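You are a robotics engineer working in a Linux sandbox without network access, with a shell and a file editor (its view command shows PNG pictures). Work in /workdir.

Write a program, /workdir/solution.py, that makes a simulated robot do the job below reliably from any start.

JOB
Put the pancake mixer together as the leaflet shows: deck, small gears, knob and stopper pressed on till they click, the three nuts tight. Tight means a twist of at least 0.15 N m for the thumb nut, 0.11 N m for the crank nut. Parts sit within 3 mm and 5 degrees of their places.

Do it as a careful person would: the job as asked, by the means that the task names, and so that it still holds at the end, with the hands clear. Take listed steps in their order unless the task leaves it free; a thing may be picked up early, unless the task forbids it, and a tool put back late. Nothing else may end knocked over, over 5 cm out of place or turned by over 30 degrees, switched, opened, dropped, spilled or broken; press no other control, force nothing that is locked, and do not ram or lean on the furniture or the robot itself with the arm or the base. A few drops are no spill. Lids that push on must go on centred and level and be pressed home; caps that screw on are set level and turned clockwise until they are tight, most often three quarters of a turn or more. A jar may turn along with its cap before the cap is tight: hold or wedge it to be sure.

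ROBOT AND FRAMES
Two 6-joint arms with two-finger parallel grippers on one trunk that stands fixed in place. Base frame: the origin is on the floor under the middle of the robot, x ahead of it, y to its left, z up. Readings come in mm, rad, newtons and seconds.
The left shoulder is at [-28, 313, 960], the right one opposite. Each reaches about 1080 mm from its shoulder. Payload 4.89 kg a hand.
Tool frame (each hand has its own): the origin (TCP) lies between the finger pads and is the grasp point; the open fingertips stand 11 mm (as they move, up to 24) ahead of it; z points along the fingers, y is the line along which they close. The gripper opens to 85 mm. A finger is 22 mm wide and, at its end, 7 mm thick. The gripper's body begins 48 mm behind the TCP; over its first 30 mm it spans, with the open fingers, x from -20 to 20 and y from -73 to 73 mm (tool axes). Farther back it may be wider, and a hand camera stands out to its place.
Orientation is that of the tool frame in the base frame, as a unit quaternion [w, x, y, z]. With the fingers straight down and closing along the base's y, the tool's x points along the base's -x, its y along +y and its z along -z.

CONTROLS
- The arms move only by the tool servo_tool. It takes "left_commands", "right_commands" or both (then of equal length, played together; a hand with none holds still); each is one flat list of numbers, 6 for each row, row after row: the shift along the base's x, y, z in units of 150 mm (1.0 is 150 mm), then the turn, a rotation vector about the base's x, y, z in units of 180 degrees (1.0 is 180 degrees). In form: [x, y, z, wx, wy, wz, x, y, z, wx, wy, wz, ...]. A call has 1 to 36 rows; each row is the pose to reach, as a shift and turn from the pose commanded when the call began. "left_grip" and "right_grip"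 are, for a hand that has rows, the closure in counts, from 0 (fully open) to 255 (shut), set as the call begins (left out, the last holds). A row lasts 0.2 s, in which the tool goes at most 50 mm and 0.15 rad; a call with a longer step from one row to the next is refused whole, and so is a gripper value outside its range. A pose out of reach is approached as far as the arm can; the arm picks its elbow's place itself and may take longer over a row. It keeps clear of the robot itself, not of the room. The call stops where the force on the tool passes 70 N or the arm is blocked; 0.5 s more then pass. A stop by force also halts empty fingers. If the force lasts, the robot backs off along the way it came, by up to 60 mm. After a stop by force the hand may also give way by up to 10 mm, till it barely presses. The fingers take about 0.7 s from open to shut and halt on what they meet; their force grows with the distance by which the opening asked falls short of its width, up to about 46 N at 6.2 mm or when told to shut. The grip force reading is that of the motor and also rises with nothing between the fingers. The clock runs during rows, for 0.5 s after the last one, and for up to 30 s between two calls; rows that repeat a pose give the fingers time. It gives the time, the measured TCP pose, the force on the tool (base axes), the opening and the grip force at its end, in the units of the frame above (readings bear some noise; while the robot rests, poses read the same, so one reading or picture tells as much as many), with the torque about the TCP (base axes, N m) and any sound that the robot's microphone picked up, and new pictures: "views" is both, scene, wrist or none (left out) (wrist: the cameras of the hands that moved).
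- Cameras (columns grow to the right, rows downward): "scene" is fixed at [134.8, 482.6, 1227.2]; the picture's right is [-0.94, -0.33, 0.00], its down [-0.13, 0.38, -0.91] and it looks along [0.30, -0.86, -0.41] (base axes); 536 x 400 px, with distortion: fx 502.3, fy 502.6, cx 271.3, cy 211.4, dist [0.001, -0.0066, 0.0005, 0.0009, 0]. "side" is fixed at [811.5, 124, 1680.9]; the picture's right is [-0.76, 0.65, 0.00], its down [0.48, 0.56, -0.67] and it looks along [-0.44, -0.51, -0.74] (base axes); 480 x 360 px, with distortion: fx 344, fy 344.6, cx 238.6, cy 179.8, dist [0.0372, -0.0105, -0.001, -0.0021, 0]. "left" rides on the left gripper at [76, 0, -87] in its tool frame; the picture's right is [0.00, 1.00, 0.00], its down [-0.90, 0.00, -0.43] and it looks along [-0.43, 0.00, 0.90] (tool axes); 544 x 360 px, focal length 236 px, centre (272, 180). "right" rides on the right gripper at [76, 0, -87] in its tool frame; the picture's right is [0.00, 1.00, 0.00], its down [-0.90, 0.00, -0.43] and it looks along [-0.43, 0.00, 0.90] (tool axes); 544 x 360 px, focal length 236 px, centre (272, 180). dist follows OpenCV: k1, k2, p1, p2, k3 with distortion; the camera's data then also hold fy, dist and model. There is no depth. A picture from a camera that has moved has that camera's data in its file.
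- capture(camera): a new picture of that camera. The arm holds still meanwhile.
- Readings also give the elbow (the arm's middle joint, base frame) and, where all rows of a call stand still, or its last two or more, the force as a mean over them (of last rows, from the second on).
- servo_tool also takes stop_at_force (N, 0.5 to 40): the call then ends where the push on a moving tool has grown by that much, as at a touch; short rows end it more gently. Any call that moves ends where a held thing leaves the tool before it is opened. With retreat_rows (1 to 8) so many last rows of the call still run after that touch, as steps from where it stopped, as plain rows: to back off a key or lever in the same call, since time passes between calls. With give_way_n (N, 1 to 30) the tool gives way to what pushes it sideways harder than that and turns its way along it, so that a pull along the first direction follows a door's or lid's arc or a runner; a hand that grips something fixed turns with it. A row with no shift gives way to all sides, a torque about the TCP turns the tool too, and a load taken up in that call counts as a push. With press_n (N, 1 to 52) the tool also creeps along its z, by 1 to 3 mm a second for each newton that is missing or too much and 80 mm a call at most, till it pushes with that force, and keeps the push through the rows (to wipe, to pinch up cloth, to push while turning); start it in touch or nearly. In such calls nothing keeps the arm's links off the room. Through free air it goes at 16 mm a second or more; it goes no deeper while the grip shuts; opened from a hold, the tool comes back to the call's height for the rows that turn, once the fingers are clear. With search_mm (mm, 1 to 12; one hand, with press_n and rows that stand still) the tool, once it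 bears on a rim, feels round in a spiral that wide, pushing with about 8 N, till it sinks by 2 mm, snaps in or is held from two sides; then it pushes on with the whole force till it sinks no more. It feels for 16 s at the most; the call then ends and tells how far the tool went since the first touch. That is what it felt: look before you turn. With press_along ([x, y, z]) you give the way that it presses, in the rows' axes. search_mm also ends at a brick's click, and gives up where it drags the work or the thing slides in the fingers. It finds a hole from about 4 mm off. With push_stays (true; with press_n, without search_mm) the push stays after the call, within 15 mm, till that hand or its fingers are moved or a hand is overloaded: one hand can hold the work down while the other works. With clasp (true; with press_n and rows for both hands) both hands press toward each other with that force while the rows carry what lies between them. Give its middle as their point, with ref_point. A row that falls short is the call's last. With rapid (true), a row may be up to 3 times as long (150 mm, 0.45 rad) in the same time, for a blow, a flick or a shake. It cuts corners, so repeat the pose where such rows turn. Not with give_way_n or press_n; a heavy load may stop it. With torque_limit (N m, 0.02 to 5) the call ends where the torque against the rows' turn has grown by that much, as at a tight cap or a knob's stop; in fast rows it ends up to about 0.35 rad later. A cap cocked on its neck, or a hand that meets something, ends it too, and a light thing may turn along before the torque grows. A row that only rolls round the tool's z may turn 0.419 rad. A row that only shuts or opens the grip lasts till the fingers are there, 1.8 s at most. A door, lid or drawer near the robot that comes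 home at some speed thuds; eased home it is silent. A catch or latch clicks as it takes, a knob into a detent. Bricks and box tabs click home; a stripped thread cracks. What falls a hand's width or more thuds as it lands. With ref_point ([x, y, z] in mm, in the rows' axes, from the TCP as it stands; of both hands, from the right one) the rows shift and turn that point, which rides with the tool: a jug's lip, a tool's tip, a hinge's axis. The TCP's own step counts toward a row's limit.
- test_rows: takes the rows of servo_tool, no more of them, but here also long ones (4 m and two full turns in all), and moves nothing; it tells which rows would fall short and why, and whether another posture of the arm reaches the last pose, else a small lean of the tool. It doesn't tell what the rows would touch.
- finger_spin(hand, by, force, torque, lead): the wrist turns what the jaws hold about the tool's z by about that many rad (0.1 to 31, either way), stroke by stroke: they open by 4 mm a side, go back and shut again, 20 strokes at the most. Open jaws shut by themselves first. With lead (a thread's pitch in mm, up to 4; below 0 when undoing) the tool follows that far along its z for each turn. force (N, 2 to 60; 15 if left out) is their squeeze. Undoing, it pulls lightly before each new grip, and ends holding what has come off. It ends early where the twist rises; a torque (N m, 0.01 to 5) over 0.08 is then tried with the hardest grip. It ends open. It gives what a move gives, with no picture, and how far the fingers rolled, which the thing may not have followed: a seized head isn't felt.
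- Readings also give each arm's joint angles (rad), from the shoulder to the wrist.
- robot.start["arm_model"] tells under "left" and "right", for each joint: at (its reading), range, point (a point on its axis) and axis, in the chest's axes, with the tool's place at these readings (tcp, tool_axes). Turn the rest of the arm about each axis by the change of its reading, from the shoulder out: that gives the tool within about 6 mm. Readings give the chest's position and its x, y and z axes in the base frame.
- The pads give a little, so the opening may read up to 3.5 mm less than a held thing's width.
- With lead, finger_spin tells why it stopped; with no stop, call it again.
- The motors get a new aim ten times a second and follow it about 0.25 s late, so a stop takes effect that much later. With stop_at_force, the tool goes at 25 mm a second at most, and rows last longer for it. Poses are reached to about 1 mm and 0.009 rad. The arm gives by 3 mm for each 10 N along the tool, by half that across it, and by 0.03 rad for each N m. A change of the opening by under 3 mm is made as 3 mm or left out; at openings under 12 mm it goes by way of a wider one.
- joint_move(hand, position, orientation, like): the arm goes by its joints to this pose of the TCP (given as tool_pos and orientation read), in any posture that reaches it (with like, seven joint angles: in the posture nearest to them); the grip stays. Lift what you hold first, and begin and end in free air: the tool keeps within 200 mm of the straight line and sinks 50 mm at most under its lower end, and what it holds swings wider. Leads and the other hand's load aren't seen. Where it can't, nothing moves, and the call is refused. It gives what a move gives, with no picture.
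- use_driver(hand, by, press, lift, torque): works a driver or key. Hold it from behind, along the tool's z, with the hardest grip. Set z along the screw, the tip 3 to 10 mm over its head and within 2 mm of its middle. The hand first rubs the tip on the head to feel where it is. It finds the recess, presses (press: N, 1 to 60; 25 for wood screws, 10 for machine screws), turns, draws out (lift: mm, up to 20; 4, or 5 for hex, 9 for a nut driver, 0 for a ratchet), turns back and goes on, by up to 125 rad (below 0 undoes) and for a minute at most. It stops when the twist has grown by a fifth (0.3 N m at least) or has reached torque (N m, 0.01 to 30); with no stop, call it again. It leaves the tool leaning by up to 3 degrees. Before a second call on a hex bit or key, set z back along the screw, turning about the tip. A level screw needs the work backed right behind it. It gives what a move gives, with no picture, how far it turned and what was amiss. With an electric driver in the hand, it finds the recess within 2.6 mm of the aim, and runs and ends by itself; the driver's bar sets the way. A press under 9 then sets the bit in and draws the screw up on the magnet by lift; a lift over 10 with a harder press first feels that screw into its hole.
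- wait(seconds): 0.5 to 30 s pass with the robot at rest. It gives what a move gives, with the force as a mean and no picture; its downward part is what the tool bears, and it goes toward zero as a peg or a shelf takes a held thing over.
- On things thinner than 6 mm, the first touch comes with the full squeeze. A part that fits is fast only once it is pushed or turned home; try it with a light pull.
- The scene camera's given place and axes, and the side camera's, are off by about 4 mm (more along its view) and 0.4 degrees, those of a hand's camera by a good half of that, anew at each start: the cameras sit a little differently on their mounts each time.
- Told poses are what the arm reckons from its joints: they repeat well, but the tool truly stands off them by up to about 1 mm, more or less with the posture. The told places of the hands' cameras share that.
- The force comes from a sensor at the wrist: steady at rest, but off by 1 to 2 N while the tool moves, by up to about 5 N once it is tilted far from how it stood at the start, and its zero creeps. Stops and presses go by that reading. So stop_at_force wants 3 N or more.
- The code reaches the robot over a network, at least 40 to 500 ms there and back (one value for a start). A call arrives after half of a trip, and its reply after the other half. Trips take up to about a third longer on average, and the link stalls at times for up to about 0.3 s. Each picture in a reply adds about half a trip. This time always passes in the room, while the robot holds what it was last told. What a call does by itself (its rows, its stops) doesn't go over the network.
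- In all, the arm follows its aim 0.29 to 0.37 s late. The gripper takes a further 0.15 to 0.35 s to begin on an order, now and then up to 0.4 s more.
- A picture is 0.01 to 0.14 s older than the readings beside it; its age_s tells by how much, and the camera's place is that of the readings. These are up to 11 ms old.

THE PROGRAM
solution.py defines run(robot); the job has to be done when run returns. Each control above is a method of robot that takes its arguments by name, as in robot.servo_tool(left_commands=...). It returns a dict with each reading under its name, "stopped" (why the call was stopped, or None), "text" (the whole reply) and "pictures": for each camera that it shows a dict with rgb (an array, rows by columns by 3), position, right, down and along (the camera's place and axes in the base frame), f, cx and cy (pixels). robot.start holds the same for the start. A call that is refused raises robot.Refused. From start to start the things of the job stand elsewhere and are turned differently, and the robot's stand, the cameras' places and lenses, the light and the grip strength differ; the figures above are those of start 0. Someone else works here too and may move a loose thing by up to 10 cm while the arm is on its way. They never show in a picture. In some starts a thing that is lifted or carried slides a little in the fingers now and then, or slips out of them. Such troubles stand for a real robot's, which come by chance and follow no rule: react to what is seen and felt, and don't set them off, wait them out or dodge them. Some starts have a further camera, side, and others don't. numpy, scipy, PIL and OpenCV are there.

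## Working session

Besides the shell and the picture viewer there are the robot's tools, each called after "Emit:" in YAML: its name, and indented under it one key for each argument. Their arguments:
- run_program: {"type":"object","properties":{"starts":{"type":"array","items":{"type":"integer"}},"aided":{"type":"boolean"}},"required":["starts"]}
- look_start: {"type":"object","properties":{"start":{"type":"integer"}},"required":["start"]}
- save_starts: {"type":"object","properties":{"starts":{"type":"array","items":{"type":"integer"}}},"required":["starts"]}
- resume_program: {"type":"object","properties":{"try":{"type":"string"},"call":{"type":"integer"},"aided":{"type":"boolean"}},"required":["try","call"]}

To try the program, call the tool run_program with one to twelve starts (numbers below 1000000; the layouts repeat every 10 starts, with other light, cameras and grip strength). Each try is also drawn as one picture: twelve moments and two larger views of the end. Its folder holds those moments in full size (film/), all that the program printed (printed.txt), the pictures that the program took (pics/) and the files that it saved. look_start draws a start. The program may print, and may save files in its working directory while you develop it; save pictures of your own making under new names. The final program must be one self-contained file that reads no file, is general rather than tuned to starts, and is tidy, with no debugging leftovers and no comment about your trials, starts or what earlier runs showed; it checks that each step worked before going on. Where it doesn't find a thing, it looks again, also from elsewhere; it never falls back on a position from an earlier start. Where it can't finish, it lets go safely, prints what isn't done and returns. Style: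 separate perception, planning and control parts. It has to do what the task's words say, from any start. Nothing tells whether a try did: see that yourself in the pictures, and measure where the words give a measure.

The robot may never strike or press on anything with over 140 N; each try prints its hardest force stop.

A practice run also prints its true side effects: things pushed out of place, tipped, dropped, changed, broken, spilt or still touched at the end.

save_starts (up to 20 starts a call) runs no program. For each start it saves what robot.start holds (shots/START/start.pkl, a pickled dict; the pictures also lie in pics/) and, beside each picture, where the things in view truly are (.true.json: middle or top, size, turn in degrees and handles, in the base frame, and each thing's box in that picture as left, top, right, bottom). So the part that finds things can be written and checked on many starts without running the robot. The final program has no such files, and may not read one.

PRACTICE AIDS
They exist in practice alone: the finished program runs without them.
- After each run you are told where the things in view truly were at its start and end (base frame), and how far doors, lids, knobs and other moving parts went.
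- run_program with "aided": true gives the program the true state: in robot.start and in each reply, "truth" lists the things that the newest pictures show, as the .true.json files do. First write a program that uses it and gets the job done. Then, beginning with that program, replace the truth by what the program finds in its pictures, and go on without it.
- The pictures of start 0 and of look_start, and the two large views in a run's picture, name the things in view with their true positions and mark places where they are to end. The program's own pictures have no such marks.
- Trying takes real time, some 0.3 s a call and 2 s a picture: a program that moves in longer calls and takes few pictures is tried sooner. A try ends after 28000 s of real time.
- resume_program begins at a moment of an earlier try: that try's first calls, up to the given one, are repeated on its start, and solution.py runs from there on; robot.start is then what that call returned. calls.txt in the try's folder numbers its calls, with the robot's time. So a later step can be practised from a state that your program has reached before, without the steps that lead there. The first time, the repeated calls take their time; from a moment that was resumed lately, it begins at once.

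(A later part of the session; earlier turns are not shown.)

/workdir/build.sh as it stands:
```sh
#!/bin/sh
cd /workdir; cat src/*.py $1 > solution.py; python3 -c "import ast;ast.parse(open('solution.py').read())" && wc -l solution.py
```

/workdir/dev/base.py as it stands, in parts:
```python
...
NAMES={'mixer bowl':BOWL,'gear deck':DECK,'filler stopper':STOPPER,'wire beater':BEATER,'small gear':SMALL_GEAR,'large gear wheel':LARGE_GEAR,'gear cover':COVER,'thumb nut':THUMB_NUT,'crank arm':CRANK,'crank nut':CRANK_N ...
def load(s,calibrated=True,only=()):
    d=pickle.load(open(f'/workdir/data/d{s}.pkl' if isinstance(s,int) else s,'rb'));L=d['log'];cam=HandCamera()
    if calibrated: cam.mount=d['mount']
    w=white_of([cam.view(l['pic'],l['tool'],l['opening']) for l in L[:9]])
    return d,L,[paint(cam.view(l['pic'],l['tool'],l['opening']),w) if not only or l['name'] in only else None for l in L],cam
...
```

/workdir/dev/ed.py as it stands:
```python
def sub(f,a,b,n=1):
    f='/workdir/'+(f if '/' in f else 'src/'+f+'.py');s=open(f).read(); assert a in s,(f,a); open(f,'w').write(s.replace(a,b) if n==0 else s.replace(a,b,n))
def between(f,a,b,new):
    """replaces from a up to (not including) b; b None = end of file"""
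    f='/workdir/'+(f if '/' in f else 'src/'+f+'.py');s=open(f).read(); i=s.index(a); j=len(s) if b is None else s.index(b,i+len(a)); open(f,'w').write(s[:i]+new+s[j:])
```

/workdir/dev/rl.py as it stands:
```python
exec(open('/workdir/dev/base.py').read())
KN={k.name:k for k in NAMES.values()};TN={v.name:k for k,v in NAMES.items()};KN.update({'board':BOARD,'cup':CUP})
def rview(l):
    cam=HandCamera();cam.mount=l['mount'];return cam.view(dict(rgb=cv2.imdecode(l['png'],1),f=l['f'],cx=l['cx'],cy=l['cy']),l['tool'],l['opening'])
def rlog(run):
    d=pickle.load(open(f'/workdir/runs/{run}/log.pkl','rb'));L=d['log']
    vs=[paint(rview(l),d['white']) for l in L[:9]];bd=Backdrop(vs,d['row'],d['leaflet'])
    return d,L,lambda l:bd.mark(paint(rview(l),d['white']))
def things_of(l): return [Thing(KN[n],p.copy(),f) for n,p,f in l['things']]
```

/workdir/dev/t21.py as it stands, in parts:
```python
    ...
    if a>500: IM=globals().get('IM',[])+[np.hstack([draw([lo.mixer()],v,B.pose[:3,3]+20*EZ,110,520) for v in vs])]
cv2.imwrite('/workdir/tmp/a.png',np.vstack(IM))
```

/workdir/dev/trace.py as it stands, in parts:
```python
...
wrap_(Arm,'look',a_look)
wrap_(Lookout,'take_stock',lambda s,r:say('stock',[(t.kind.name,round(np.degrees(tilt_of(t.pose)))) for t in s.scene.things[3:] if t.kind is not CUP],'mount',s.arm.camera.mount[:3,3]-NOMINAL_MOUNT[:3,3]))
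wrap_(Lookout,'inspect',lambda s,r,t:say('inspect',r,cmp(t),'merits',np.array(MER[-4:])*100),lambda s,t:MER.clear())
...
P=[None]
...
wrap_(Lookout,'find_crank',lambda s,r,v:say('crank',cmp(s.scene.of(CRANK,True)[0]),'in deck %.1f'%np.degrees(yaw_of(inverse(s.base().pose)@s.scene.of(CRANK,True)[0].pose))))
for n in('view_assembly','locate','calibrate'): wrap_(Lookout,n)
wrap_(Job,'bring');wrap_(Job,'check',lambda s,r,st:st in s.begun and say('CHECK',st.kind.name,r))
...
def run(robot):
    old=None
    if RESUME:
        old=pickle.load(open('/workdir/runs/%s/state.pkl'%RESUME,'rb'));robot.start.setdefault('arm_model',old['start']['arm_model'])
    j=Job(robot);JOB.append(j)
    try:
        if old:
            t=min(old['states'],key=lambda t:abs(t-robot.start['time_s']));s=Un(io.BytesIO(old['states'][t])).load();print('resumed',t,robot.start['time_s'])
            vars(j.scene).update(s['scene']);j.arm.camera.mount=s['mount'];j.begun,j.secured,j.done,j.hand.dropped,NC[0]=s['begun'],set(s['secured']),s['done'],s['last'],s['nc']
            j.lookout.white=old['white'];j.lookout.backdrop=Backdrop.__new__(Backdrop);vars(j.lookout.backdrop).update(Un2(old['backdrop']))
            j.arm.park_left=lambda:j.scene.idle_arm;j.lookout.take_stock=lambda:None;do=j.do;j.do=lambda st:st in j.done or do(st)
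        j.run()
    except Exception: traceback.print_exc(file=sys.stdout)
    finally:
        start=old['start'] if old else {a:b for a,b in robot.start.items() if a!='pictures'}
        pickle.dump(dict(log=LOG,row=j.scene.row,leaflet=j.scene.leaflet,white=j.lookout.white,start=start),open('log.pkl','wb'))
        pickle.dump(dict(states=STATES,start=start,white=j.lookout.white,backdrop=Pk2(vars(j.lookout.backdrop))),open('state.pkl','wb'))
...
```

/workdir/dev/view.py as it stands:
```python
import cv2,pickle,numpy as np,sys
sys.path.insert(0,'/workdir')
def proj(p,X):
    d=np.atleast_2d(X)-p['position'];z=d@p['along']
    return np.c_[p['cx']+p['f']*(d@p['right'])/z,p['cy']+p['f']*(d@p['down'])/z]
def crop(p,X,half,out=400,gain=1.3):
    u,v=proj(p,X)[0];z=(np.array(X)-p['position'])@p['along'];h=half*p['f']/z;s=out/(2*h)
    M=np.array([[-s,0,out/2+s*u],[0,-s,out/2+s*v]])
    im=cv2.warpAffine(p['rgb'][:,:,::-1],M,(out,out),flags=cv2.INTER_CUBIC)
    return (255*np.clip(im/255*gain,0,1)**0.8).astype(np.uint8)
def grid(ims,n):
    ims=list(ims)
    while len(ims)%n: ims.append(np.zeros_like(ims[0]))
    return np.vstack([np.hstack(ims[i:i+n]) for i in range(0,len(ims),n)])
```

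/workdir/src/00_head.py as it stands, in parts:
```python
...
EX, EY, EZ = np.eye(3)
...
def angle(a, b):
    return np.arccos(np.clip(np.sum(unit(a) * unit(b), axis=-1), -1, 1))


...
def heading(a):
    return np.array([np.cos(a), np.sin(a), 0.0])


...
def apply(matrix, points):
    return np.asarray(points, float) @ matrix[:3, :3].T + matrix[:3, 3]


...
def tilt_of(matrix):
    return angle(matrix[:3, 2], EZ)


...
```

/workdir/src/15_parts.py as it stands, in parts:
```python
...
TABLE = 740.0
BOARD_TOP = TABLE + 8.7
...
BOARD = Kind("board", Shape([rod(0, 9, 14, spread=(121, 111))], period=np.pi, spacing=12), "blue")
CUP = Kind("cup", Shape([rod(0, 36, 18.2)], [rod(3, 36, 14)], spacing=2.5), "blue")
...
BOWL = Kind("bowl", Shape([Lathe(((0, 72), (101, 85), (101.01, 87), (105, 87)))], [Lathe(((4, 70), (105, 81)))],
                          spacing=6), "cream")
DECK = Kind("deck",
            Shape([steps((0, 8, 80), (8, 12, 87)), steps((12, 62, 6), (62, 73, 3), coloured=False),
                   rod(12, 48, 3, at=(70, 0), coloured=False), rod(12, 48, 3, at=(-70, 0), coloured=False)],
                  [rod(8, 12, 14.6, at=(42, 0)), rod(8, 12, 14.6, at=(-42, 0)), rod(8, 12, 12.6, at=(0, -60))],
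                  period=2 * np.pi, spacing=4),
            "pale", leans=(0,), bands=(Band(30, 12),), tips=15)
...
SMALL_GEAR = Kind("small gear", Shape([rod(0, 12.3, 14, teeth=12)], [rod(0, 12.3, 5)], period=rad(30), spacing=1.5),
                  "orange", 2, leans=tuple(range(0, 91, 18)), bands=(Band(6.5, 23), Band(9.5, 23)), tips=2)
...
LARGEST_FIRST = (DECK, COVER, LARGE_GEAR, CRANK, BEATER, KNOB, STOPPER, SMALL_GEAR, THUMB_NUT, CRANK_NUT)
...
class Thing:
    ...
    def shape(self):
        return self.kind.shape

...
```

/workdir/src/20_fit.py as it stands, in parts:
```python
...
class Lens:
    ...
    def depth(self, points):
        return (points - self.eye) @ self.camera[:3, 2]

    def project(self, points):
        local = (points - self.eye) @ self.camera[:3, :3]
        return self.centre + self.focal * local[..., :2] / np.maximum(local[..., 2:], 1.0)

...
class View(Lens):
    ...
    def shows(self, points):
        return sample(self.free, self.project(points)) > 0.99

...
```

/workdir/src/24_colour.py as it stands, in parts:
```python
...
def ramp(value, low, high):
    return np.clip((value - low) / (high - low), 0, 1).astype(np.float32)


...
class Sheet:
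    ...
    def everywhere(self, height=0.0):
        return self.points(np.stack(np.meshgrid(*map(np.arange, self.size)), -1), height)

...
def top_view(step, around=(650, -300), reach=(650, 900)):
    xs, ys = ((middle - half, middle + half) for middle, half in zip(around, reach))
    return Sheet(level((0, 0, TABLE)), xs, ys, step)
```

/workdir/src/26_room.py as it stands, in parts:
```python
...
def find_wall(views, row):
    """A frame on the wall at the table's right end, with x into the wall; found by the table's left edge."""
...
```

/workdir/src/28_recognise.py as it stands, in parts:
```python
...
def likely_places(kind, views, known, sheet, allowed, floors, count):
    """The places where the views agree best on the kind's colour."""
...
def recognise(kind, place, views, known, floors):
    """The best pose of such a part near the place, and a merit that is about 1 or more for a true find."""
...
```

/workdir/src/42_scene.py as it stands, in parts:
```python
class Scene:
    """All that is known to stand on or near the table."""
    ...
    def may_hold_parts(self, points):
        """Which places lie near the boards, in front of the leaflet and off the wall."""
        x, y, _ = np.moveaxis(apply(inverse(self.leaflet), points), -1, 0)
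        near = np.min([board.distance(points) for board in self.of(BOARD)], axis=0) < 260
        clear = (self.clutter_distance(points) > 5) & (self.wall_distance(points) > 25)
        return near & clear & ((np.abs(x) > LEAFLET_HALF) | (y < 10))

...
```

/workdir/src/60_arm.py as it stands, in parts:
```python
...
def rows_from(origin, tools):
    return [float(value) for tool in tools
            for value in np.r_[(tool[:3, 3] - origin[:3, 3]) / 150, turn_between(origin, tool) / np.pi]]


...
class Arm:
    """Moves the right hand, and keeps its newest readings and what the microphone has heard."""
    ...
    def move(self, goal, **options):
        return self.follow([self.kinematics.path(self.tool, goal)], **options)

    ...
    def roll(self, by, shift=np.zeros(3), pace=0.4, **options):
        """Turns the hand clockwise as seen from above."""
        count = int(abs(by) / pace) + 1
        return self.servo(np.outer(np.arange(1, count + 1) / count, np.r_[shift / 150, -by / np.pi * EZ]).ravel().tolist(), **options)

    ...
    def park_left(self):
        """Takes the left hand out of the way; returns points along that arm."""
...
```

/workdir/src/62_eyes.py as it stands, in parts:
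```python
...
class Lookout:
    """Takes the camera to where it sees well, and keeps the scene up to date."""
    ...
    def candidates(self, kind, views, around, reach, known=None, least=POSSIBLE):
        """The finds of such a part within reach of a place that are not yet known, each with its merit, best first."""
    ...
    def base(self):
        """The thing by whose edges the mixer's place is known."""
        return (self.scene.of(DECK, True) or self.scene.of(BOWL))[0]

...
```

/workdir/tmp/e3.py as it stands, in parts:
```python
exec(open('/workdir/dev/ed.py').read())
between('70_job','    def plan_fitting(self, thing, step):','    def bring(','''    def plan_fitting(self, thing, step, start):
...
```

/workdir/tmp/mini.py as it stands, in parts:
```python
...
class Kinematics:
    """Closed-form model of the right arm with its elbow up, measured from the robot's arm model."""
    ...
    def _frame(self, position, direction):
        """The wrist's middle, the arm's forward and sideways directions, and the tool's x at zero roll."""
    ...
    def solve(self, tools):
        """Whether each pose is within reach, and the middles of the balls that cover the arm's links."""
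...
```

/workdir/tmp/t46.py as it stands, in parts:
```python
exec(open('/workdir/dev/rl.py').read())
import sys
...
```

```bash
cd /workdir; cat > tmp/t56.py <<'E'
exec(open('/workdir/dev/rl.py').read())
d,L,mk=rlog('020_start56')
p=np.array([312,-117,751.])
ims=[]
for l in L:
    v=rview(l)
    if v.depth(p)>30 and v.shows(p[None])[0] and len(ims)<24 and (l['n']<52 or l['n']>299):
        u=np.int32(v.project(p));im=cv2.copyMakeBorder(cv2.imdecode(l['png'],1)[...,::-1],40,40,40,40,0)[u[1]:u[1]+80,u[0]:u[0]+80]
        im=cv2.resize(im,(160,160));cv2.putText(im,str(l['n']),(5,20),0,.6,(0,0,255),2)
        m=cv2.copyMakeBorder(mk(l).layers['orange'],40,40,40,40,0)[u[1]:u[1]+80,u[0]:u[0]+80]
        ims.append(np.vstack([im,cv2.cvtColor(np.uint8(cv2.resize(m,(160,160))*255),cv2.COLOR_GRAY2BGR)]))
while len(ims)%8: ims.append(0*ims[0])
cv2.imwrite('/workdir/tmp/a.png',np.vstack([np.hstack(ims[i:i+8]) for i in range(0,len(ims),8)]))
known=things_of(L[-1])
for a,b in ((0,52),(300,345)):
    views=[mk(l) for l in L if a<l['n']<b]
    t,m=recognise(SMALL_GEAR,p,views,known,[TABLE,BOARD_TOP]);print(t.place,np.degrees(tilt_of(t.pose)),m)
    S=Scene();S.things=known;S.row=d['row'];S.leaflet=d['leaflet'];S.wall=find_wall(views,S.row) if a==0 else W;W=S.wall
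    sheet=top_view(3,S.row[:3,3],(760,760));al=S.may_hold_parts(sheet.everywhere());print(S.may_hold_parts(p[None]),W[:3,3])
    pl=likely_places(SMALL_GEAR,views,known,sheet,al,[TABLE+5],5);print(pl)
    for q in pl: t,m=recognise(SMALL_GEAR,q,views,known,[TABLE,BOARD_TOP]);print(t and t.place,m)
E
python3 tmp/t56.py
```

```text
[ 313.31 -117.9   755.98] 49.23599906209534 0.2384591865992894
[ True] [  295.43 -1167.28   740.  ]
[array([ 452.75, -400.53,  751.15]), array([ 314.75, -115.53,  751.15])]
[ 453.1  -398.61  750.8 ] 0.6228666984938466
[ 313.14 -117.97  755.98] 0.2342301211595326
[ 312.54 -117.5   752.85] 76.89695446587073 0.30222724730642714
[ True] [  295.43 -1167.28   740.  ]
[array([ 314.75, -118.53,  751.15])]
[ 312.47 -117.54  753.18] 0.3127699248146598
```

View /workdir/tmp/a.png

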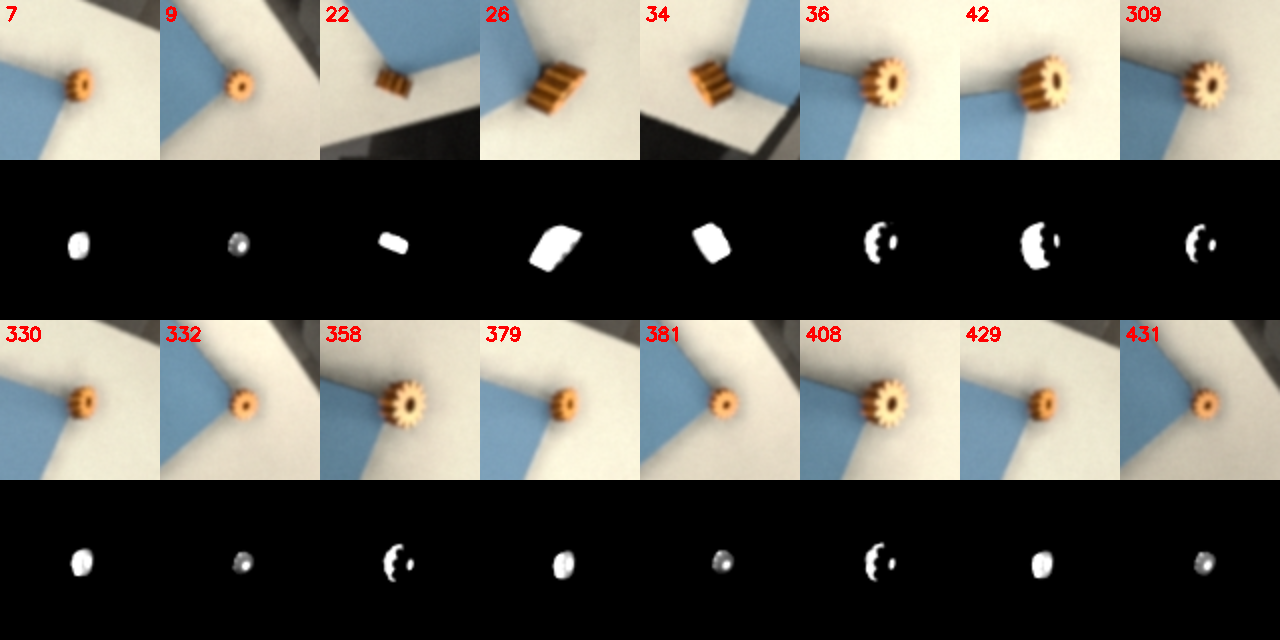

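```bash
cd /workdir; sed -n 1,62p src/24_colour.py; cat > tmp/t57.py <<'E'
exec(open('/workdir/dev/rl.py').read())
d,L,mk=rlog('020_start56')
print(d['white'])
p=np.array([312,-117,751.])
for l in L:
    if l['n'] in (36,42,358,332,9):
        v=rview(l);u=np.int32(v.project(p));im=v.image[u[1]:u[1]+1,u[0]-12:u[0]+14:2]
        print(l['n'],[tuple(int(c) for c in x) for x in im[0]])
E
python3 tmp/t57.py
```

```text
# ======================================================================================
# Perception: colours and top views
# ======================================================================================


def ramp(value, low, high):
    return np.clip((value - low) / (high - low), 0, 1).astype(np.float32)


def white_of(views):
    """The colour that the white table has in this light."""
    shades = []
    for view in views:
        pixels = view.image[view.free > 0][::7]
        dimmest = pixels.min(1)
        low, high = np.percentile(dimmest, [80, 95])
        shades.append(np.median(pixels[(dimmest >= low) & (dimmest <= high)], axis=0))
    return np.median(shades, axis=0).astype(np.float32)


def paint(view, white):
    """Gives the view its layers: for each colour how much each pixel has of it, and where edges are."""
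    rgb = view.image / white + 0.025
    red, blue = np.log(rgb[..., 0] / rgb[..., 1]), np.log(rgb[..., 2] / rgb[..., 1])
    warmth, light = red - blue, rgb.mean(-1)
    neutral = ramp(np.abs(warmth), 0.36, 0.2) * ramp(np.abs(red + blue), 0.5, 0.3)
    warm = ramp(blue, -0.15, -0.3) * ramp(red, 0.05, 0.2) * ramp(red + blue, 0.45, 0.25)
    dx, dy = (cv2.Sobel(np.log(rgb + 0.15), cv2.CV_32F, *order, scale=0.125) for order in ((1, 0), (0, 1)))
    view.layers = {
        "blue": ramp(-warmth, 0.2, 0.4) * ramp(blue, 0.05, 0.15),
        "red": ramp(red, 0.3, 0.55) * ramp(red + blue, 0.25, 0.45),
        "green": ramp(red, -0.2, -0.4) * ramp(blue, -0.05, -0.25),
        "orange": warm * ramp(warmth, 0.5, 0.9),
        "tan": warm * ramp(warmth, 1.25, 1.0),
        "cream": ramp(warmth, 0.08, 0.16) * ramp(warmth, 0.55, 0.4) * ramp(light, 0.2, 0.35),
        "dark": neutral * ramp(light, 0.46, 0.32),
        "pale": neutral * ramp(light, 0.36, 0.5),
        "white": ramp(light, 0.6, 0.75),
        "edges": ramp(np.sqrt((dx ** 2 + dy ** 2).mean(-1)), 0.008, 0.03)}
    return view


class Sheet:
    """A grid of square cells in a plane, on which the layers of several views can be compared."""

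    def __init__(self, frame, xs, ys, step):
        self.frame, self.step = frame @ pose((xs[0], ys[0], 0)), step
        self.size = (int((xs[1] - xs[0]) / step) + 1, int((ys[1] - ys[0]) / step) + 1)

    def points(self, cells, height=0.0):
        cells = np.asarray(cells, float)
        return apply(self.frame, np.concatenate([cells * self.step, np.full(cells.shape[:-1] + (1,), height)], -1))

    def everywhere(self, height=0.0):
        return self.points(np.stack(np.meshgrid(*map(np.arange, self.size)), -1), height)

    def peak(self, response, height=0.0):
        _, value, _, cell = cv2.minMaxLoc(response)
        return self.points(cell, height), value

    def homography(self, view, height=0.0):
[226.82 215.06 195.69]
9 [(97, 129, 150), (97, 117, 135), (109, 98, 102), (134, 90, 59), (212, 145, 82), (251, 181, 106), (244, 172, 98), (247, 173, 100), (251, 182, 115), (225, 180, 138), (207, 190, 168), (210, 201, 182), (220, 211, 190)]
36 [(91, 96, 104), (121, 93, 79), (143, 92, 55), (147, 88, 40), (157, 97, 44), (225, 169, 109), (253, 220, 151), (254, 224, 154), (191, 145, 92), (102, 54, 13), (181, 128, 76), (253, 213, 149), (252, 222, 172)]
42 [(114, 96, 79), (112, 74, 44), (109, 59, 20), (107, 57, 14), (108, 55, 9), (117, 61, 13), (151, 99, 51), (227, 184, 128), (253, 221, 162), (185, 140, 94), (104, 61, 23), (194, 162, 111), (254, 235, 179)]
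332 [(108, 145, 167), (101, 137, 158), (101, 129, 150), (97, 101, 109), (130, 90, 64), (219, 151, 90), (253, 180, 108), (234, 163, 93), (238, 167, 97), (253, 185, 118), (234, 186, 144), (215, 197, 174), (216, 207, 187)]
358 [(88, 87, 94), (119, 88, 72), (122, 75, 41), (117, 67, 24), (148, 102, 57), (208, 162, 111), (250, 204, 147), (228, 182, 130), (131, 88, 49), (134, 96, 55), (237, 200, 144), (251, 216, 163), (224, 197, 164)]
```

```bash
cd /workdir; cat > tmp/e4.py <<'E'
exec(open('/workdir/dev/ed.py').read())
sub('24_colour','''    warm = ramp(blue, -0.15, -0.3) * ramp(red, 0.05, 0.2) * ramp(red + blue, 0.45, 0.25)
''','''    sheen = ramp(light, 0.65, 0.85)
    warm, bright_warm = (ramp(blue - 0.8 * more, -0.15, -0.3) * ramp(red + more, 0.05, 0.2) * ramp(red + blue, 0.45, 0.25)
                         for more in (0, 0.1 * sheen))
''')
sub('24_colour','"orange": warm * ramp(warmth, 0.5, 0.9),','"orange": bright_warm * ramp(warmth + 0.4 * sheen, 0.5, 0.9),')
E
python3 tmp/e4.py; ./build.sh dev/trace.py; cat > dev/t26.py <<'E'
exec(open('/workdir/dev/rl.py').read())
import sys,time
class A: pass
for run in sys.argv[1:]:
    t0=time.time();d,L,mk=rlog(run);S=[l for l in L if l['name'] in('take_stock','calibrate')];mount=S[-1]['mount']
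    truth=[]
    for l in S:
        for u in l['truth'] or []:
            if u['name'] in NAMES and not any(w['name']==u['name'] and np.linalg.norm(np.subtract(w['centre'],u['centre']))<8 for w in truth): truth.append(u)
    cal=[l for l in S if l['name']=='calibrate'][-7:]
    views=[mk(dict(l,mount=mount)) for l in S if l['name']=='take_stock' or any(l is c for c in cal)]
    sc=Scene();sc.things=[t for t in things_of(L[len(S)]) if t.kind in (BOARD,CUP,BOWL,DECK)];sc.row=d['row'];sc.leaflet=d['leaflet'];sc.wall=find_wall(views[:9],sc.row)
    p=A();p.scene=sc;lk=Lookout(None,p);out=[]
    for kind in LARGEST_FIRST[1:]:
        for _ in range(kind.count):
            c=lk.candidates(kind,views,sc.row[:3,3],700)[:1]
            if not c: out.append('%s MISSING'%kind.name);continue
            t,m=c[0];sc.things.append(t);e=min([np.linalg.norm(apply(t.pose,t.shape.middle)-u['centre']) for u in truth if NAMES[u['name']] is kind] or [-1])
            if m<.62 or e>3.5: out.append('%s m%.2f e%.0f'%(kind.name,m,e))
    print(run,'%.0fs'%(time.time()-t0),out,flush=True)
E
(python3 dev/t26.py 020_start56 020_start51 020_start52 019_start40 018_start30 018_start47 018_start34 > tmp/o1 2>&1 & python3 dev/t26.py 020_start54 020_start55 020_start59 019_start43 019_start48 018_start31 018_start33 > tmp/o2 2>&1; wait); cat tmp/o1 tmp/o2
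```

```text
2476 solution.py
020_start56 37s ['knob m0.98 e4', 'small gear m0.46 e4', 'thumb nut m0.78 e5']
020_start51 35s ['crank nut m0.45 e135']
020_start52 28s []
019_start40 24s []
018_start30 25s []
018_start47 32s []
018_start34 24s []
020_start54 26s []
020_start55 35s ['large gear m0.86 e6']
020_start59 32s ['crank arm m1.20 e13']
019_start43 25s []
019_start48 27s ['crank arm m0.51 e11']
018_start31 26s []
018_start33 25s []
```

```bash
cd /workdir; for r in 019_start40 019_start48 020_start51 020_start54 020_start55 020_start59; do python3 - <<E
import re
out=[];cur=[]
for l in open('runs/$r/printed.txt'):
    if ' tighten ' in l or (' stroke ' in l and 'stopped' in l): cur.append(('S' if 'stroke' in l else '')+re.search(r'tq (\S+)',l)[1][:-1])
    elif ' regrip ' in l and cur and cur[-1][0]=='S': cur.append('i'+re.search(r'tq (\S+)',l)[1][:-1])
    elif 'assembly' in l and cur: print('$r',' '.join(cur),'|',re.search(r'moved.* q',l)[0]);cur=[]
E
done
```

```text
019_start40 S-0.10 i0.03 0.18 0.23 0.25 0.31 | moved [-0.3, 2.4] -1.7 q
019_start40 S-0.14 i-0.06 0.11 0.24 0.19 0.33 0.32 | moved [-0.9, -1.8] -1.1 q
019_start48 S-0.17 i0.15 0.24 0.31 0.37 | moved [-0.5, 0.5] -0.4 q
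019_start48 S-0.13 i-0.05 0.35 0.26 | moved [-5.9, -1.1] 1.8 q
019_start48 S-0.05 i-0.01 0.20 0.20 | moved [-0.7, -1.4] -0.0 q
020_start51 S-0.15 i-0.09 0.17 0.25 0.30 | moved [0.8, 1.0] -1.0 q
020_start51 S-0.15 i-0.12 0.13 0.19 0.26 0.23 | moved [-0.3, -1.2] -0.2 q
020_start51 S-0.20 i-0.05 0.17 0.16 | moved [0.0, -0.4] -0.4 q
020_start54 S-0.12 i0.04 0.30 0.33 | moved [-0.1, -0.9] -0.3 q
020_start54 S-0.15 i0.08 0.20 0.24 0.21 0.19 0.14 0.08 0.36 | moved [-0.3, 1.5] -1.7 q
020_start54 S-0.07 i0.02 0.19 0.20 | moved [-2.4, 0.2] -17.5 q
020_start55 S-0.19 i0.10 0.31 0.34 | moved [-0.4, 2.5] -1.0 q
020_start55 S-0.12 i-0.10 0.20 0.24 0.27 | moved [0.4, -1.4] -0.2 q
020_start55 S-0.06 i0.00 0.19 0.27 | moved [-0.6, -0.2] 2.9 q
020_start59 S-0.21 i-0.09 0.23 0.25 | moved [-3.0, 1.2] -1.0 q
020_start59 S-0.21 i-0.02 0.19 0.27 0.05 0.14 0.10 0.04 0.16 0.13 0.18 0.18 0.18 0.19 0.21 | moved [0.0, 0.0] 0.0 q
020_start59 S-0.19 i-0.06 0.16 0.15 | moved [-0.5, 0.2] 0.0 q
```

```bash
cd /workdir; cat build.sh; cat > dev/x_trunk.py <<'E'

import pickle
def run(robot):
    arm=Arm(robot);arm.park_left();k=arm.kinematics;rng=np.random.default_rng(0);out=[]
    arm.move(k.tool((450,-250,1000),-EZ,0))
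    while len(out)<350:
        p=rng.uniform((200,-450,755),(450,250,830));tilt=rng.uniform(0.2,1.08);b=np.arctan2(p[1],p[0])+rng.uniform(-1.2,1.2)
        tool=k.tool(p,np.sin(tilt)*heading(b)-np.cos(tilt)*EZ,rng.uniform(-2.7,2.7))
        ok,links=k.solve(tool)
        if not ok or np.hypot(*links[9:,:2].T).min()>260: continue
        path=k.path(arm.tool,tool);path=path[::-1][::max(1,len(path)//6)][::-1]
        try: r=robot.test_rows(right_commands=rows_from(arm.tool,path))
        except robot.Refused as e: r={'text':'REFUSED '+str(e)}
        out.append((tool,r['text']))
        if len(out)<6: print(tool[:3,3].round(),r['text'][:400])
    pickle.dump((out,{a:b for a,b in robot.start.items() if a!='pictures'}),open('trunk.pkl','wb'))
E
./build.sh dev/x_trunk.py
```

```text
#!/bin/sh
cd /workdir; cat src/*.py $1 > solution.py; python3 -c "import ast;ast.parse(open('solution.py').read())" && wc -l solution.py
2391 solution.py
```

Emit:
run_program:
  starts: [52]
  aided: true

```text
start 52: the program ran to its end; ended at 57 s after 352 calls; force stops 0; side effects: none; picture: runs/021_start52/film.png
truly, at the start (base frame, mm): mixer bowl middle [528.0, -470.0, 792.0], turned -166.0 degrees; wire beater middle [672.0, -833.0, 756.0], turned -89.0 degrees; wire beater middle [551.0, -955.0, 756.0], turned -5.0 degrees; large gear wheel middle [363.0, -284.0, 769.0], turned 55.0 degrees; gear cover middle [402.0, -732.0, 767.0], turned -86.0 degrees; crank arm middle [442.0, -920.0, 758.0], turned 2.0 degrees; gear deck middle [560.0, -136.0, 785.0], turned -93.0 degrees; small gear middle [447.0, -262.0, 755.0], turned -92.0 degrees; small gear middle [382.0, -83.0, 751.0], turned -96.0 degrees; thumb nut middle [605.0, -737.0, 757.0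], turned -92.0 degrees; thumb nut middle [472.0, -736.0, 757.0], turned 62.0 degrees; crank nut middle [545.0, -718.0, 757.0], turned 41.0 degrees; crank knob middle [503.0, -639.0, 764.0], turned -57.0 degrees; filler stopper middle [512.0, -262.0, 760.0], turned -4.0 degrees; plastic board middle [512.0, -155.0, 744.0], turned -96.0 degrees; plastic board middle [483.0, -767.0, 762.0], turned -86.0 degrees
truly, at the end (base frame, mm): mixer bowl middle [528.0, -470.0, 792.0], turned -166.0 degrees; wire beater middle [672.0, -833.0, 756.0], turned -89.0 degrees; wire beater middle [551.0, -955.0, 756.0], turned -5.0 degrees; large gear wheel middle [363.0, -284.0, 769.0], turned 55.0 degrees; gear cover middle [402.0, -732.0, 767.0], turned -86.0 degrees; crank arm middle [442.0, -920.0, 758.0], turned 2.0 degrees; gear deck middle [560.0, -136.0, 785.0], turned -93.0 degrees; small gear middle [447.0, -262.0, 755.0], turned -92.0 degrees; small gear middle [382.0, -83.0, 751.0], turned -96.0 degrees; thumb nut middle [605.0, -737.0, 757.0], turned -92.0 degrees; thumb nut middle [472.0, -736.0, 757.0], turned 62.0 degrees; crank nut middle [545.0, -718.0, 757.0], turned 41.0 degrees; crank knob middle [503.0, -639.0, 764.0], turned -57.0 degrees; filler stopper middle [512.0, -262.0, 760.0], turned -4.0 degrees; plastic board middle [512.0, -155.0, 744.0], turned -96.0 degrees
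[352.  61. 796.] right hand would fall short: row 6 (row 6: joint 6 at its end (1 is at the shoulder); short by 7.0 mm and 0.454 rad; another posture of the arm reaches the last pose)
[ 275. -154.  757.] every row is in reach
[ 354. -181.  830.] every row is in reach
[ 372. -178.  765.] every row is in reach
[321. 173. 825.] every row is in reach
```

```bash
cd /workdir; ./build.sh dev/trace.py; cat > tmp/t58.py <<'E'
exec(open('/workdir/dev/base.py').read())
import re,collections
out,start=pickle.load(open('/workdir/runs/021_start52/trunk.pkl','rb'));k=Kinematics(start)
print(start['arm_model']['right']['range'])
C=collections.Counter(re.sub(r'\d+\.\d+','',t.split('(row')[-1])[2:70] for _,t in out);print(C)
for tool,t in out:
    if 'every row' in t or 'joint 6' in t and np.random.rand()<.7: continue
    links=k.solve(tool)[1];c,f,s,n=k._frame(tool[:3,3],tool[:3,2])
    print(tool[:3,3].round(),'tilt %.0f side %.0f roll %.1f'%(np.degrees(angle(tool[:3,2],-EZ)),np.degrees(np.arcsin(s@tool[:3,2])),k.roll(tool)),'ctr',c.round(),'near',links[np.hypot(*links[:,:2].T).argmin()].round(),t.split('(row')[-1][:70])
E
python3 tmp/t58.py | cut -c1-230 | head -50
```

```text
2476 solution.py
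[[-2.96706, 2.96706], [-1.65806, 1.95477], [0.0, 0.0], [0.03491, 2.86234], [-1.15192, 4.76475], [-2.96706, 2.96706], [-3.05433, 3.05433]]
Counter({'ery row is in reach': 233, ": the arm would meet the robot's body; short by  mm and  rad; no cle": 53, ': joint 6 at its end (1 is at the shoulder); short by  mm and  rad; ': 22, ': the arm would meet the other arm; shor
[304.  64. 808.] tilt 58 side -53 roll 1.2 ctr [148. 200. 935.] near [  30. -117. 1286.]  11: the arm would meet the other arm; short by 37.0 mm and 0.087 rad;
[302. 187. 758.] tilt 53 side -37 roll 1.8 ctr [120. 120. 904.] near [  54.  -54. 1215.]  8: the arm would meet the robot's body; short by 29.0 mm and 0.07 rad
[322. 234. 813.] tilt 27 side -23 roll 2.0 ctr [ 213.  225. 1029.] near [  55. -113. 1283.]  8: the arm would meet the other arm; short by 14.0 mm and 0.017 rad; 
[420. -93. 781.] tilt 62 side -62 roll -1.7 ctr [252.  38. 896.] near [ 132. -113. 1275.]  8: the arm would meet the robot's body; short by 12.0 mm and 0.122 ra
[299. 187. 797.] tilt 41 side -40 roll 0.1 ctr [144. 215. 981.] near [  29. -106. 1275.]  7: the arm would meet the other arm; short by 44.0 mm and 0.087 rad; 
[223. -45. 770.] tilt 52 side -52 roll 2.6 ctr [ 37.  -2. 918.] near [ 25.   0. 927.]  8: the arm would meet the robot's body; short by 50.0 mm and 0.175 ra
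[364. 190. 760.] tilt 54 side -41 roll -0.9 ctr [173. 152. 904.] near [  81.  -50. 1207.]  9: the arm would meet the robot's body; short by 24.0 mm and 0.07 rad
[306. -40. 764.] tilt 59 side -32 roll 1.7 ctr [ 109. -103.  891.] near [  97. -107.  898.]  7: the arm would meet the robot's body; short by 40.0 mm and 0.175 ra
[258.  74. 803.] tilt 48 side -43 roll -0.8 ctr [123. 193. 965.] near [  90.   93. 1011.]  7: the arm would meet the other arm; short by 35.0 mm and 0.175 rad; 
[ 203. -112.  769.] tilt 60 side -33 roll 2.5 ctr [  13. -204.  888.] near [ 114.    9. 1066.]  6: the arm would meet the robot's body; short by 39.0 mm and 0.209 ra
[270.  61. 798.] tilt 57 side -50 roll -0.5 ctr [ 69.  42. 930.] near [ 42. -40. 878.]  8: the arm would meet the robot's body; short by 10.0 mm and 0.035 ra
[229.  18. 755.] tilt 21 side -19 roll -0.7 ctr [144.  28. 982.] near [ 98. -60. 968.]  7: the arm would meet the robot's body; short by 29.0 mm and 0.105 ra
[268. 207. 757.] tilt 21 side -19 roll 1.3 ctr [183. 203. 983.] near [  49. -107. 1277.]  8: the arm would meet the other arm; short by 20.0 mm and 0.017 rad; 
[209. 241. 816.] tilt 18 side 10 roll -1.3 ctr [ 218.  168. 1047.] near [  51. -149. 1314.]  7: the arm would meet the other arm; short by 6.0 mm and 0.017 rad; n
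[310. 247. 819.] tilt 43 side -41 roll 1.0 ctr [146. 257. 997.] near [  29.  -91. 1259.]  8: the arm would meet the other arm; short by 78.0 mm and 0.087 rad; 
[301. 158. 788.] tilt 56 side -20 roll -0.4 ctr [144.  35. 923.] near [  91.  -68. 1231.]  7: the arm would meet the robot's body; short by 26.0 mm and 0.07 rad
[ 427. -168.  817.] tilt 57 side -55 roll -2.5 ctr [323.   6. 950.] near [ 123. -179. 1329.]  8: joint 6 at its end (1 is at the shoulder); short by 3.0 mm and 0.4
[245.  91. 756.] tilt 40 side -40 roll 1.4 ctr [101. 149. 942.] near [ 66.  40. 949.]  7: the arm would meet the robot's body; short by 52.0 mm and 0.07 rad
[243. 127. 806.] tilt 59 side -17 roll -1.5 ctr [ 97. -21. 931.] near [ 88. -30. 939.]  8: the arm would meet the robot's body; short by 23.0 mm and 0.105 ra
[266. 209. 763.] tilt 50 side -48 roll -1.4 ctr [102. 296. 918.] near [  11.  -64. 1224.]  6: the arm would meet the other arm; short by 40.0 mm and 0.192 rad; 
[285. 127. 789.] tilt 59 side -57 roll 1.4 ctr [ 77. 134. 913.] near [ 48.  31. 869.]  7: the arm would meet the robot's body; short by 30.0 mm and 0.052 ra
[ 243. -104.  782.] tilt 53 side -53 roll 0.3 ctr [ 70. -14. 926.] near [ 60.  -9. 935.]  7: the arm would meet the robot's body; short by 23.0 mm and 0.105 ra
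[427.  42. 771.] tilt 60 side -57 roll 1.8 ctr [225. 100. 891.] near [ 121.  -67. 1225.]  7: the arm would meet the robot's body; short by 3.0 mm and 0.017 rad
[354. 205. 760.] tilt 39 side -37 roll 1.1 ctr [203. 227. 948.] near [  68.  -75. 1242.]  8: the arm would meet the other arm; short by 38.0 mm and 0.035 rad; 
[282. -41. 763.] tilt 62 side -43 roll -0.2 ctr [ 74. -89. 878.] near [ 103.  -30. 1171.]  7: the arm would meet the robot's body; short by 51.0 mm and 0.157 ra
[201. -88. 783.] tilt 56 side -46 roll 0.9 ctr [ 63.  57. 918.] near [ 40. -20. 978.]  9: the arm would meet the robot's body; short by 5.0 mm and 0.017 rad
[209.  70. 814.] tilt 60 side -47 roll 1.7 ctr [ 61. 219. 935.] near [ -13. -121. 1282.]  6: the arm would meet the other arm; short by 75.0 mm and 0.14 rad; n
[326. 219. 822.] tilt 59 side -59 roll 1.8 ctr [121. 254. 946.] near [  24.  -71. 1235.]  7: the arm would meet the other arm; short by 9.0 mm and 0.017 rad; n
[241. 111. 803.] tilt 59 side -55 roll -0.4 ctr [ 34.  89. 927.] near [ 16.   3. 879.]  8: the arm would meet the robot's body; short by 33.0 mm and 0.105 ra
[274.  58. 807.] tilt 58 side -4 roll -0.6 ctr [138. -96. 935.] near [ 129. -105.  943.]  8: the arm would meet the robot's body; short by 15.0 mm and 0.052 ra
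[212.   9. 756.] tilt 14 side -12 roll 0.4 ctr [185.  62. 991.] near [ 128.  -36. 1006.]  11: the arm would meet the robot's body; short by 13.0 mm and 0.017 r
[317. 231. 798.] tilt 32 side -32 roll -1.7 ctr [ 196.  274. 1003.] near [  49.  -91. 1260.]  8: the arm would meet the other arm; short by 62.0 mm and 0.279 rad; 
[276. 190. 769.] tilt 57 side -57 roll -1.1 ctr [ 79. 236. 902.] near [   6.  -69. 1230.]  8: the arm would meet the other arm; short by 59.0 mm and 0.279 rad; 
[ 302. -266.  761.] tilt 61 side -59 roll -0.9 ctr [ 122. -157.  880.] near [ 111. -150.  887.]  7: the arm would meet the robot's body; short by 3.0 mm and 0.017 rad
[ 333. -123.  811.] tilt 34 side -23 roll -2.7 ctr [ 197. -118. 1011.] near [ 130. -178.  966.]  7: joint 6 at its end (1 is at the shoulder); short by 4.0 mm and 0.4
[213. 186. 798.] tilt 14 side 4 roll -1.0 ctr [ 202.  130. 1033.] near [ 149.   31. 1007.]  8: the arm would meet the robot's body; short by 6.0 mm and 0.017 rad
[347. 213. 785.] tilt 46 side -46 roll 1.8 ctr [178. 255. 953.] near [  51.  -73. 1240.]  8: the arm would meet the other arm; short by 72.0 mm and 0.122 rad; 
[201.  83. 802.] tilt 59 side 31 roll -0.4 ctr [ 171. -123.  926.] near [182. -46. 880.]  9: the arm would meet the robot's body; short by 17.0 mm and 0.07 rad
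[216.  77. 776.] tilt 46 side -46 roll 1.8 ctr [ 46. 110. 945.] near [ 20.  -2. 941.]  6: the arm would meet the robot's body; short by 44.0 mm and 0.07 rad
[216. -59. 756.] tilt 33 side -33 roll -2.2 ctr [ 98.   1. 959.] near [ 91.   5. 972.]  7: the arm would meet the robot's body; short by 21.0 mm and 2.112 ra
[221. -39. 755.] tilt 48 side -47 roll -1.3 ctr [ 61.  46. 916.] near [ 33. -47. 938.]  8: the arm would meet the robot's body; short by 39.0 mm and 0.314 ra
[224.  29. 792.] tilt 53 side -48 roll -1.7 ctr [ 69. 145. 938.] near [ 43.  45. 989.]  7: the arm would meet the robot's body; short by 21.0 mm and 1.972 ra
[250. -45. 775.] tilt 28 side -27 roll -2.2 ctr [167.  33. 989.] near [ 110.  -65. 1003.]  7: joint 6 at its end (1 is at the shoulder); short by 11.0 mm and 0.
[205. 244. 777.] tilt 35 side -7 roll -1.1 ctr [129. 129. 976.] near [ 94.  40. 912.]  7: the arm would meet the robot's body; short by 48.0 mm and 0.157 ra
[257.  14. 763.] tilt 43 side -33 roll -0.8 ctr [ 96. -23. 940.] near [ 86. -26. 951.]  8: the arm would meet the robot's body; short by 24.0 mm and 0.105 ra
[423. 115. 765.] tilt 58 side -45 roll 2.2 ctr [219. 106. 895.] near [ 124.  -54. 1206.]  9: the arm would meet the robot's body; short by 25.0 mm and 0.105 ra
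[221. 239. 762.] tilt 49 side 12 roll 1.4 ctr [179.  61. 921.] near [ 105.  -69. 1230.]  9: the arm would meet the robot's body; short by 22.0 mm and 0.017 ra
[ 250. -204.  767.] tilt 40 side -38 roll -2.5 ctr [162. -74. 952.] near [157. -66. 963.]  6: the arm would meet the robot's body; short by 24.0 mm and 2.635 ra
```

```bash
cd /workdir; cat > tmp/t58.py <<'E'
exec(open('/workdir/dev/base.py').read())
out,start=pickle.load(open('/workdir/runs/021_start52/trunk.pkl','rb'));k=Kinematics(start)
rows=[]
for tool,t in out:
    if 'joint' in t.split('(row')[-1][:12]: continue
    rows.append((0 if 'every row' in t else 1 if "body" in t else 2,k.solve(tool)[1]))
lab=np.array([r[0] for r in rows]);P=np.array([r[1] for r in rows]);print(np.bincount(lab))
res=[]
for hy in (0,40,80,120,160,220):
  for x0 in (-60,-30,0):
    for H in (950,1000,1100,1200,1400):
        d=np.sqrt((P[...,0]-x0)**2+np.maximum(np.abs(P[...,1])-hy,0)**2+np.maximum(P[...,2]-H,0)**2).min(1)
        for name,m in (('body',lab==1),('all',lab>0)):
            R=np.sort(d[m])[-2];res.append((name,(d[lab==0]<R).sum(),hy,x0,H,round(R),round(d[m].max())))
for name in('body','all'): print(sorted(r for r in res if r[0]==name)[:6])
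E
python3 tmp/t58.py | sed 's/np.int64//g'
```

```text
[233  71  24]
[('body', (148), 80, -60, 950, 246, 256), ('body', (150), 120, 0, 1000, 182, 196), ('body', (150), 160, 0, 1000, 182, 196), ('body', (150), 220, 0, 1000, 182, 196), ('body', (151), 80, -30, 950, 220, 226), ('body', (151), 120, -60, 950, 246, 256)]
[('all', (150), 160, 0, 1000, 182, 196), ('all', (150), 220, 0, 1000, 182, 196), ('all', (151), 120, -60, 950, 246, 256), ('all', (151), 120, -30, 950, 216, 226), ('all', (151), 120, -30, 1200, 181, 203), ('all', (151), 120, 0, 950, 187, 196)]
```

```bash
cd /workdir; cat > tmp/t58.py <<'E'
exec(open('/workdir/dev/base.py').read())
out,start=pickle.load(open('/workdir/runs/021_start52/trunk.pkl','rb'));k=Kinematics(start)
import matplotlib
E
cat > tmp/t58.py <<'E'
exec(open('/workdir/dev/base.py').read())
out,start=pickle.load(open('/workdir/runs/021_start52/trunk.pkl','rb'));k=Kinematics(start)
im=np.full((700,1200,3),255,np.uint8)
for tool,t in out:
    if 'joint' in t.split('(row')[-1][:12]: continue
    lab=0 if 'every row' in t else 1 if "body" in t else 2;P=k.solve(tool)[1]
    c=[(0,160,0),(0,0,255),(255,0,0)][lab]
    for j,(a,b) in enumerate(((0,7),(7,17))):
        Q=P[a:b];p=Q[np.hypot(Q[:,0],np.maximum(np.abs(Q[:,1])-80,0)).argmin()]
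        cv2.circle(im,(int(300+600*j-p[1]),int(350-p[0])),3,c,-1)
        cv2.circle(im,(int(300+600*j-p[0]+200),int(700-(p[2]-750)/2)),2,c,-1)
for j in(0,1):
    for x in(0,100,200): cv2.line(im,(600*j,350-x),(600*j+590,350-x),(200,200,200));cv2.line(im,(500+600*j-x,400),(500+600*j-x,700),(200,200,200))
    for y in(-200,-100,0,100,200): cv2.line(im,(300+600*j+y,50),(300+600*j+y,380),(200,200,200))
cv2.imwrite('/workdir/tmp/a.png',im)
E
python3 tmp/t58.py
```

```text
(no output)
```

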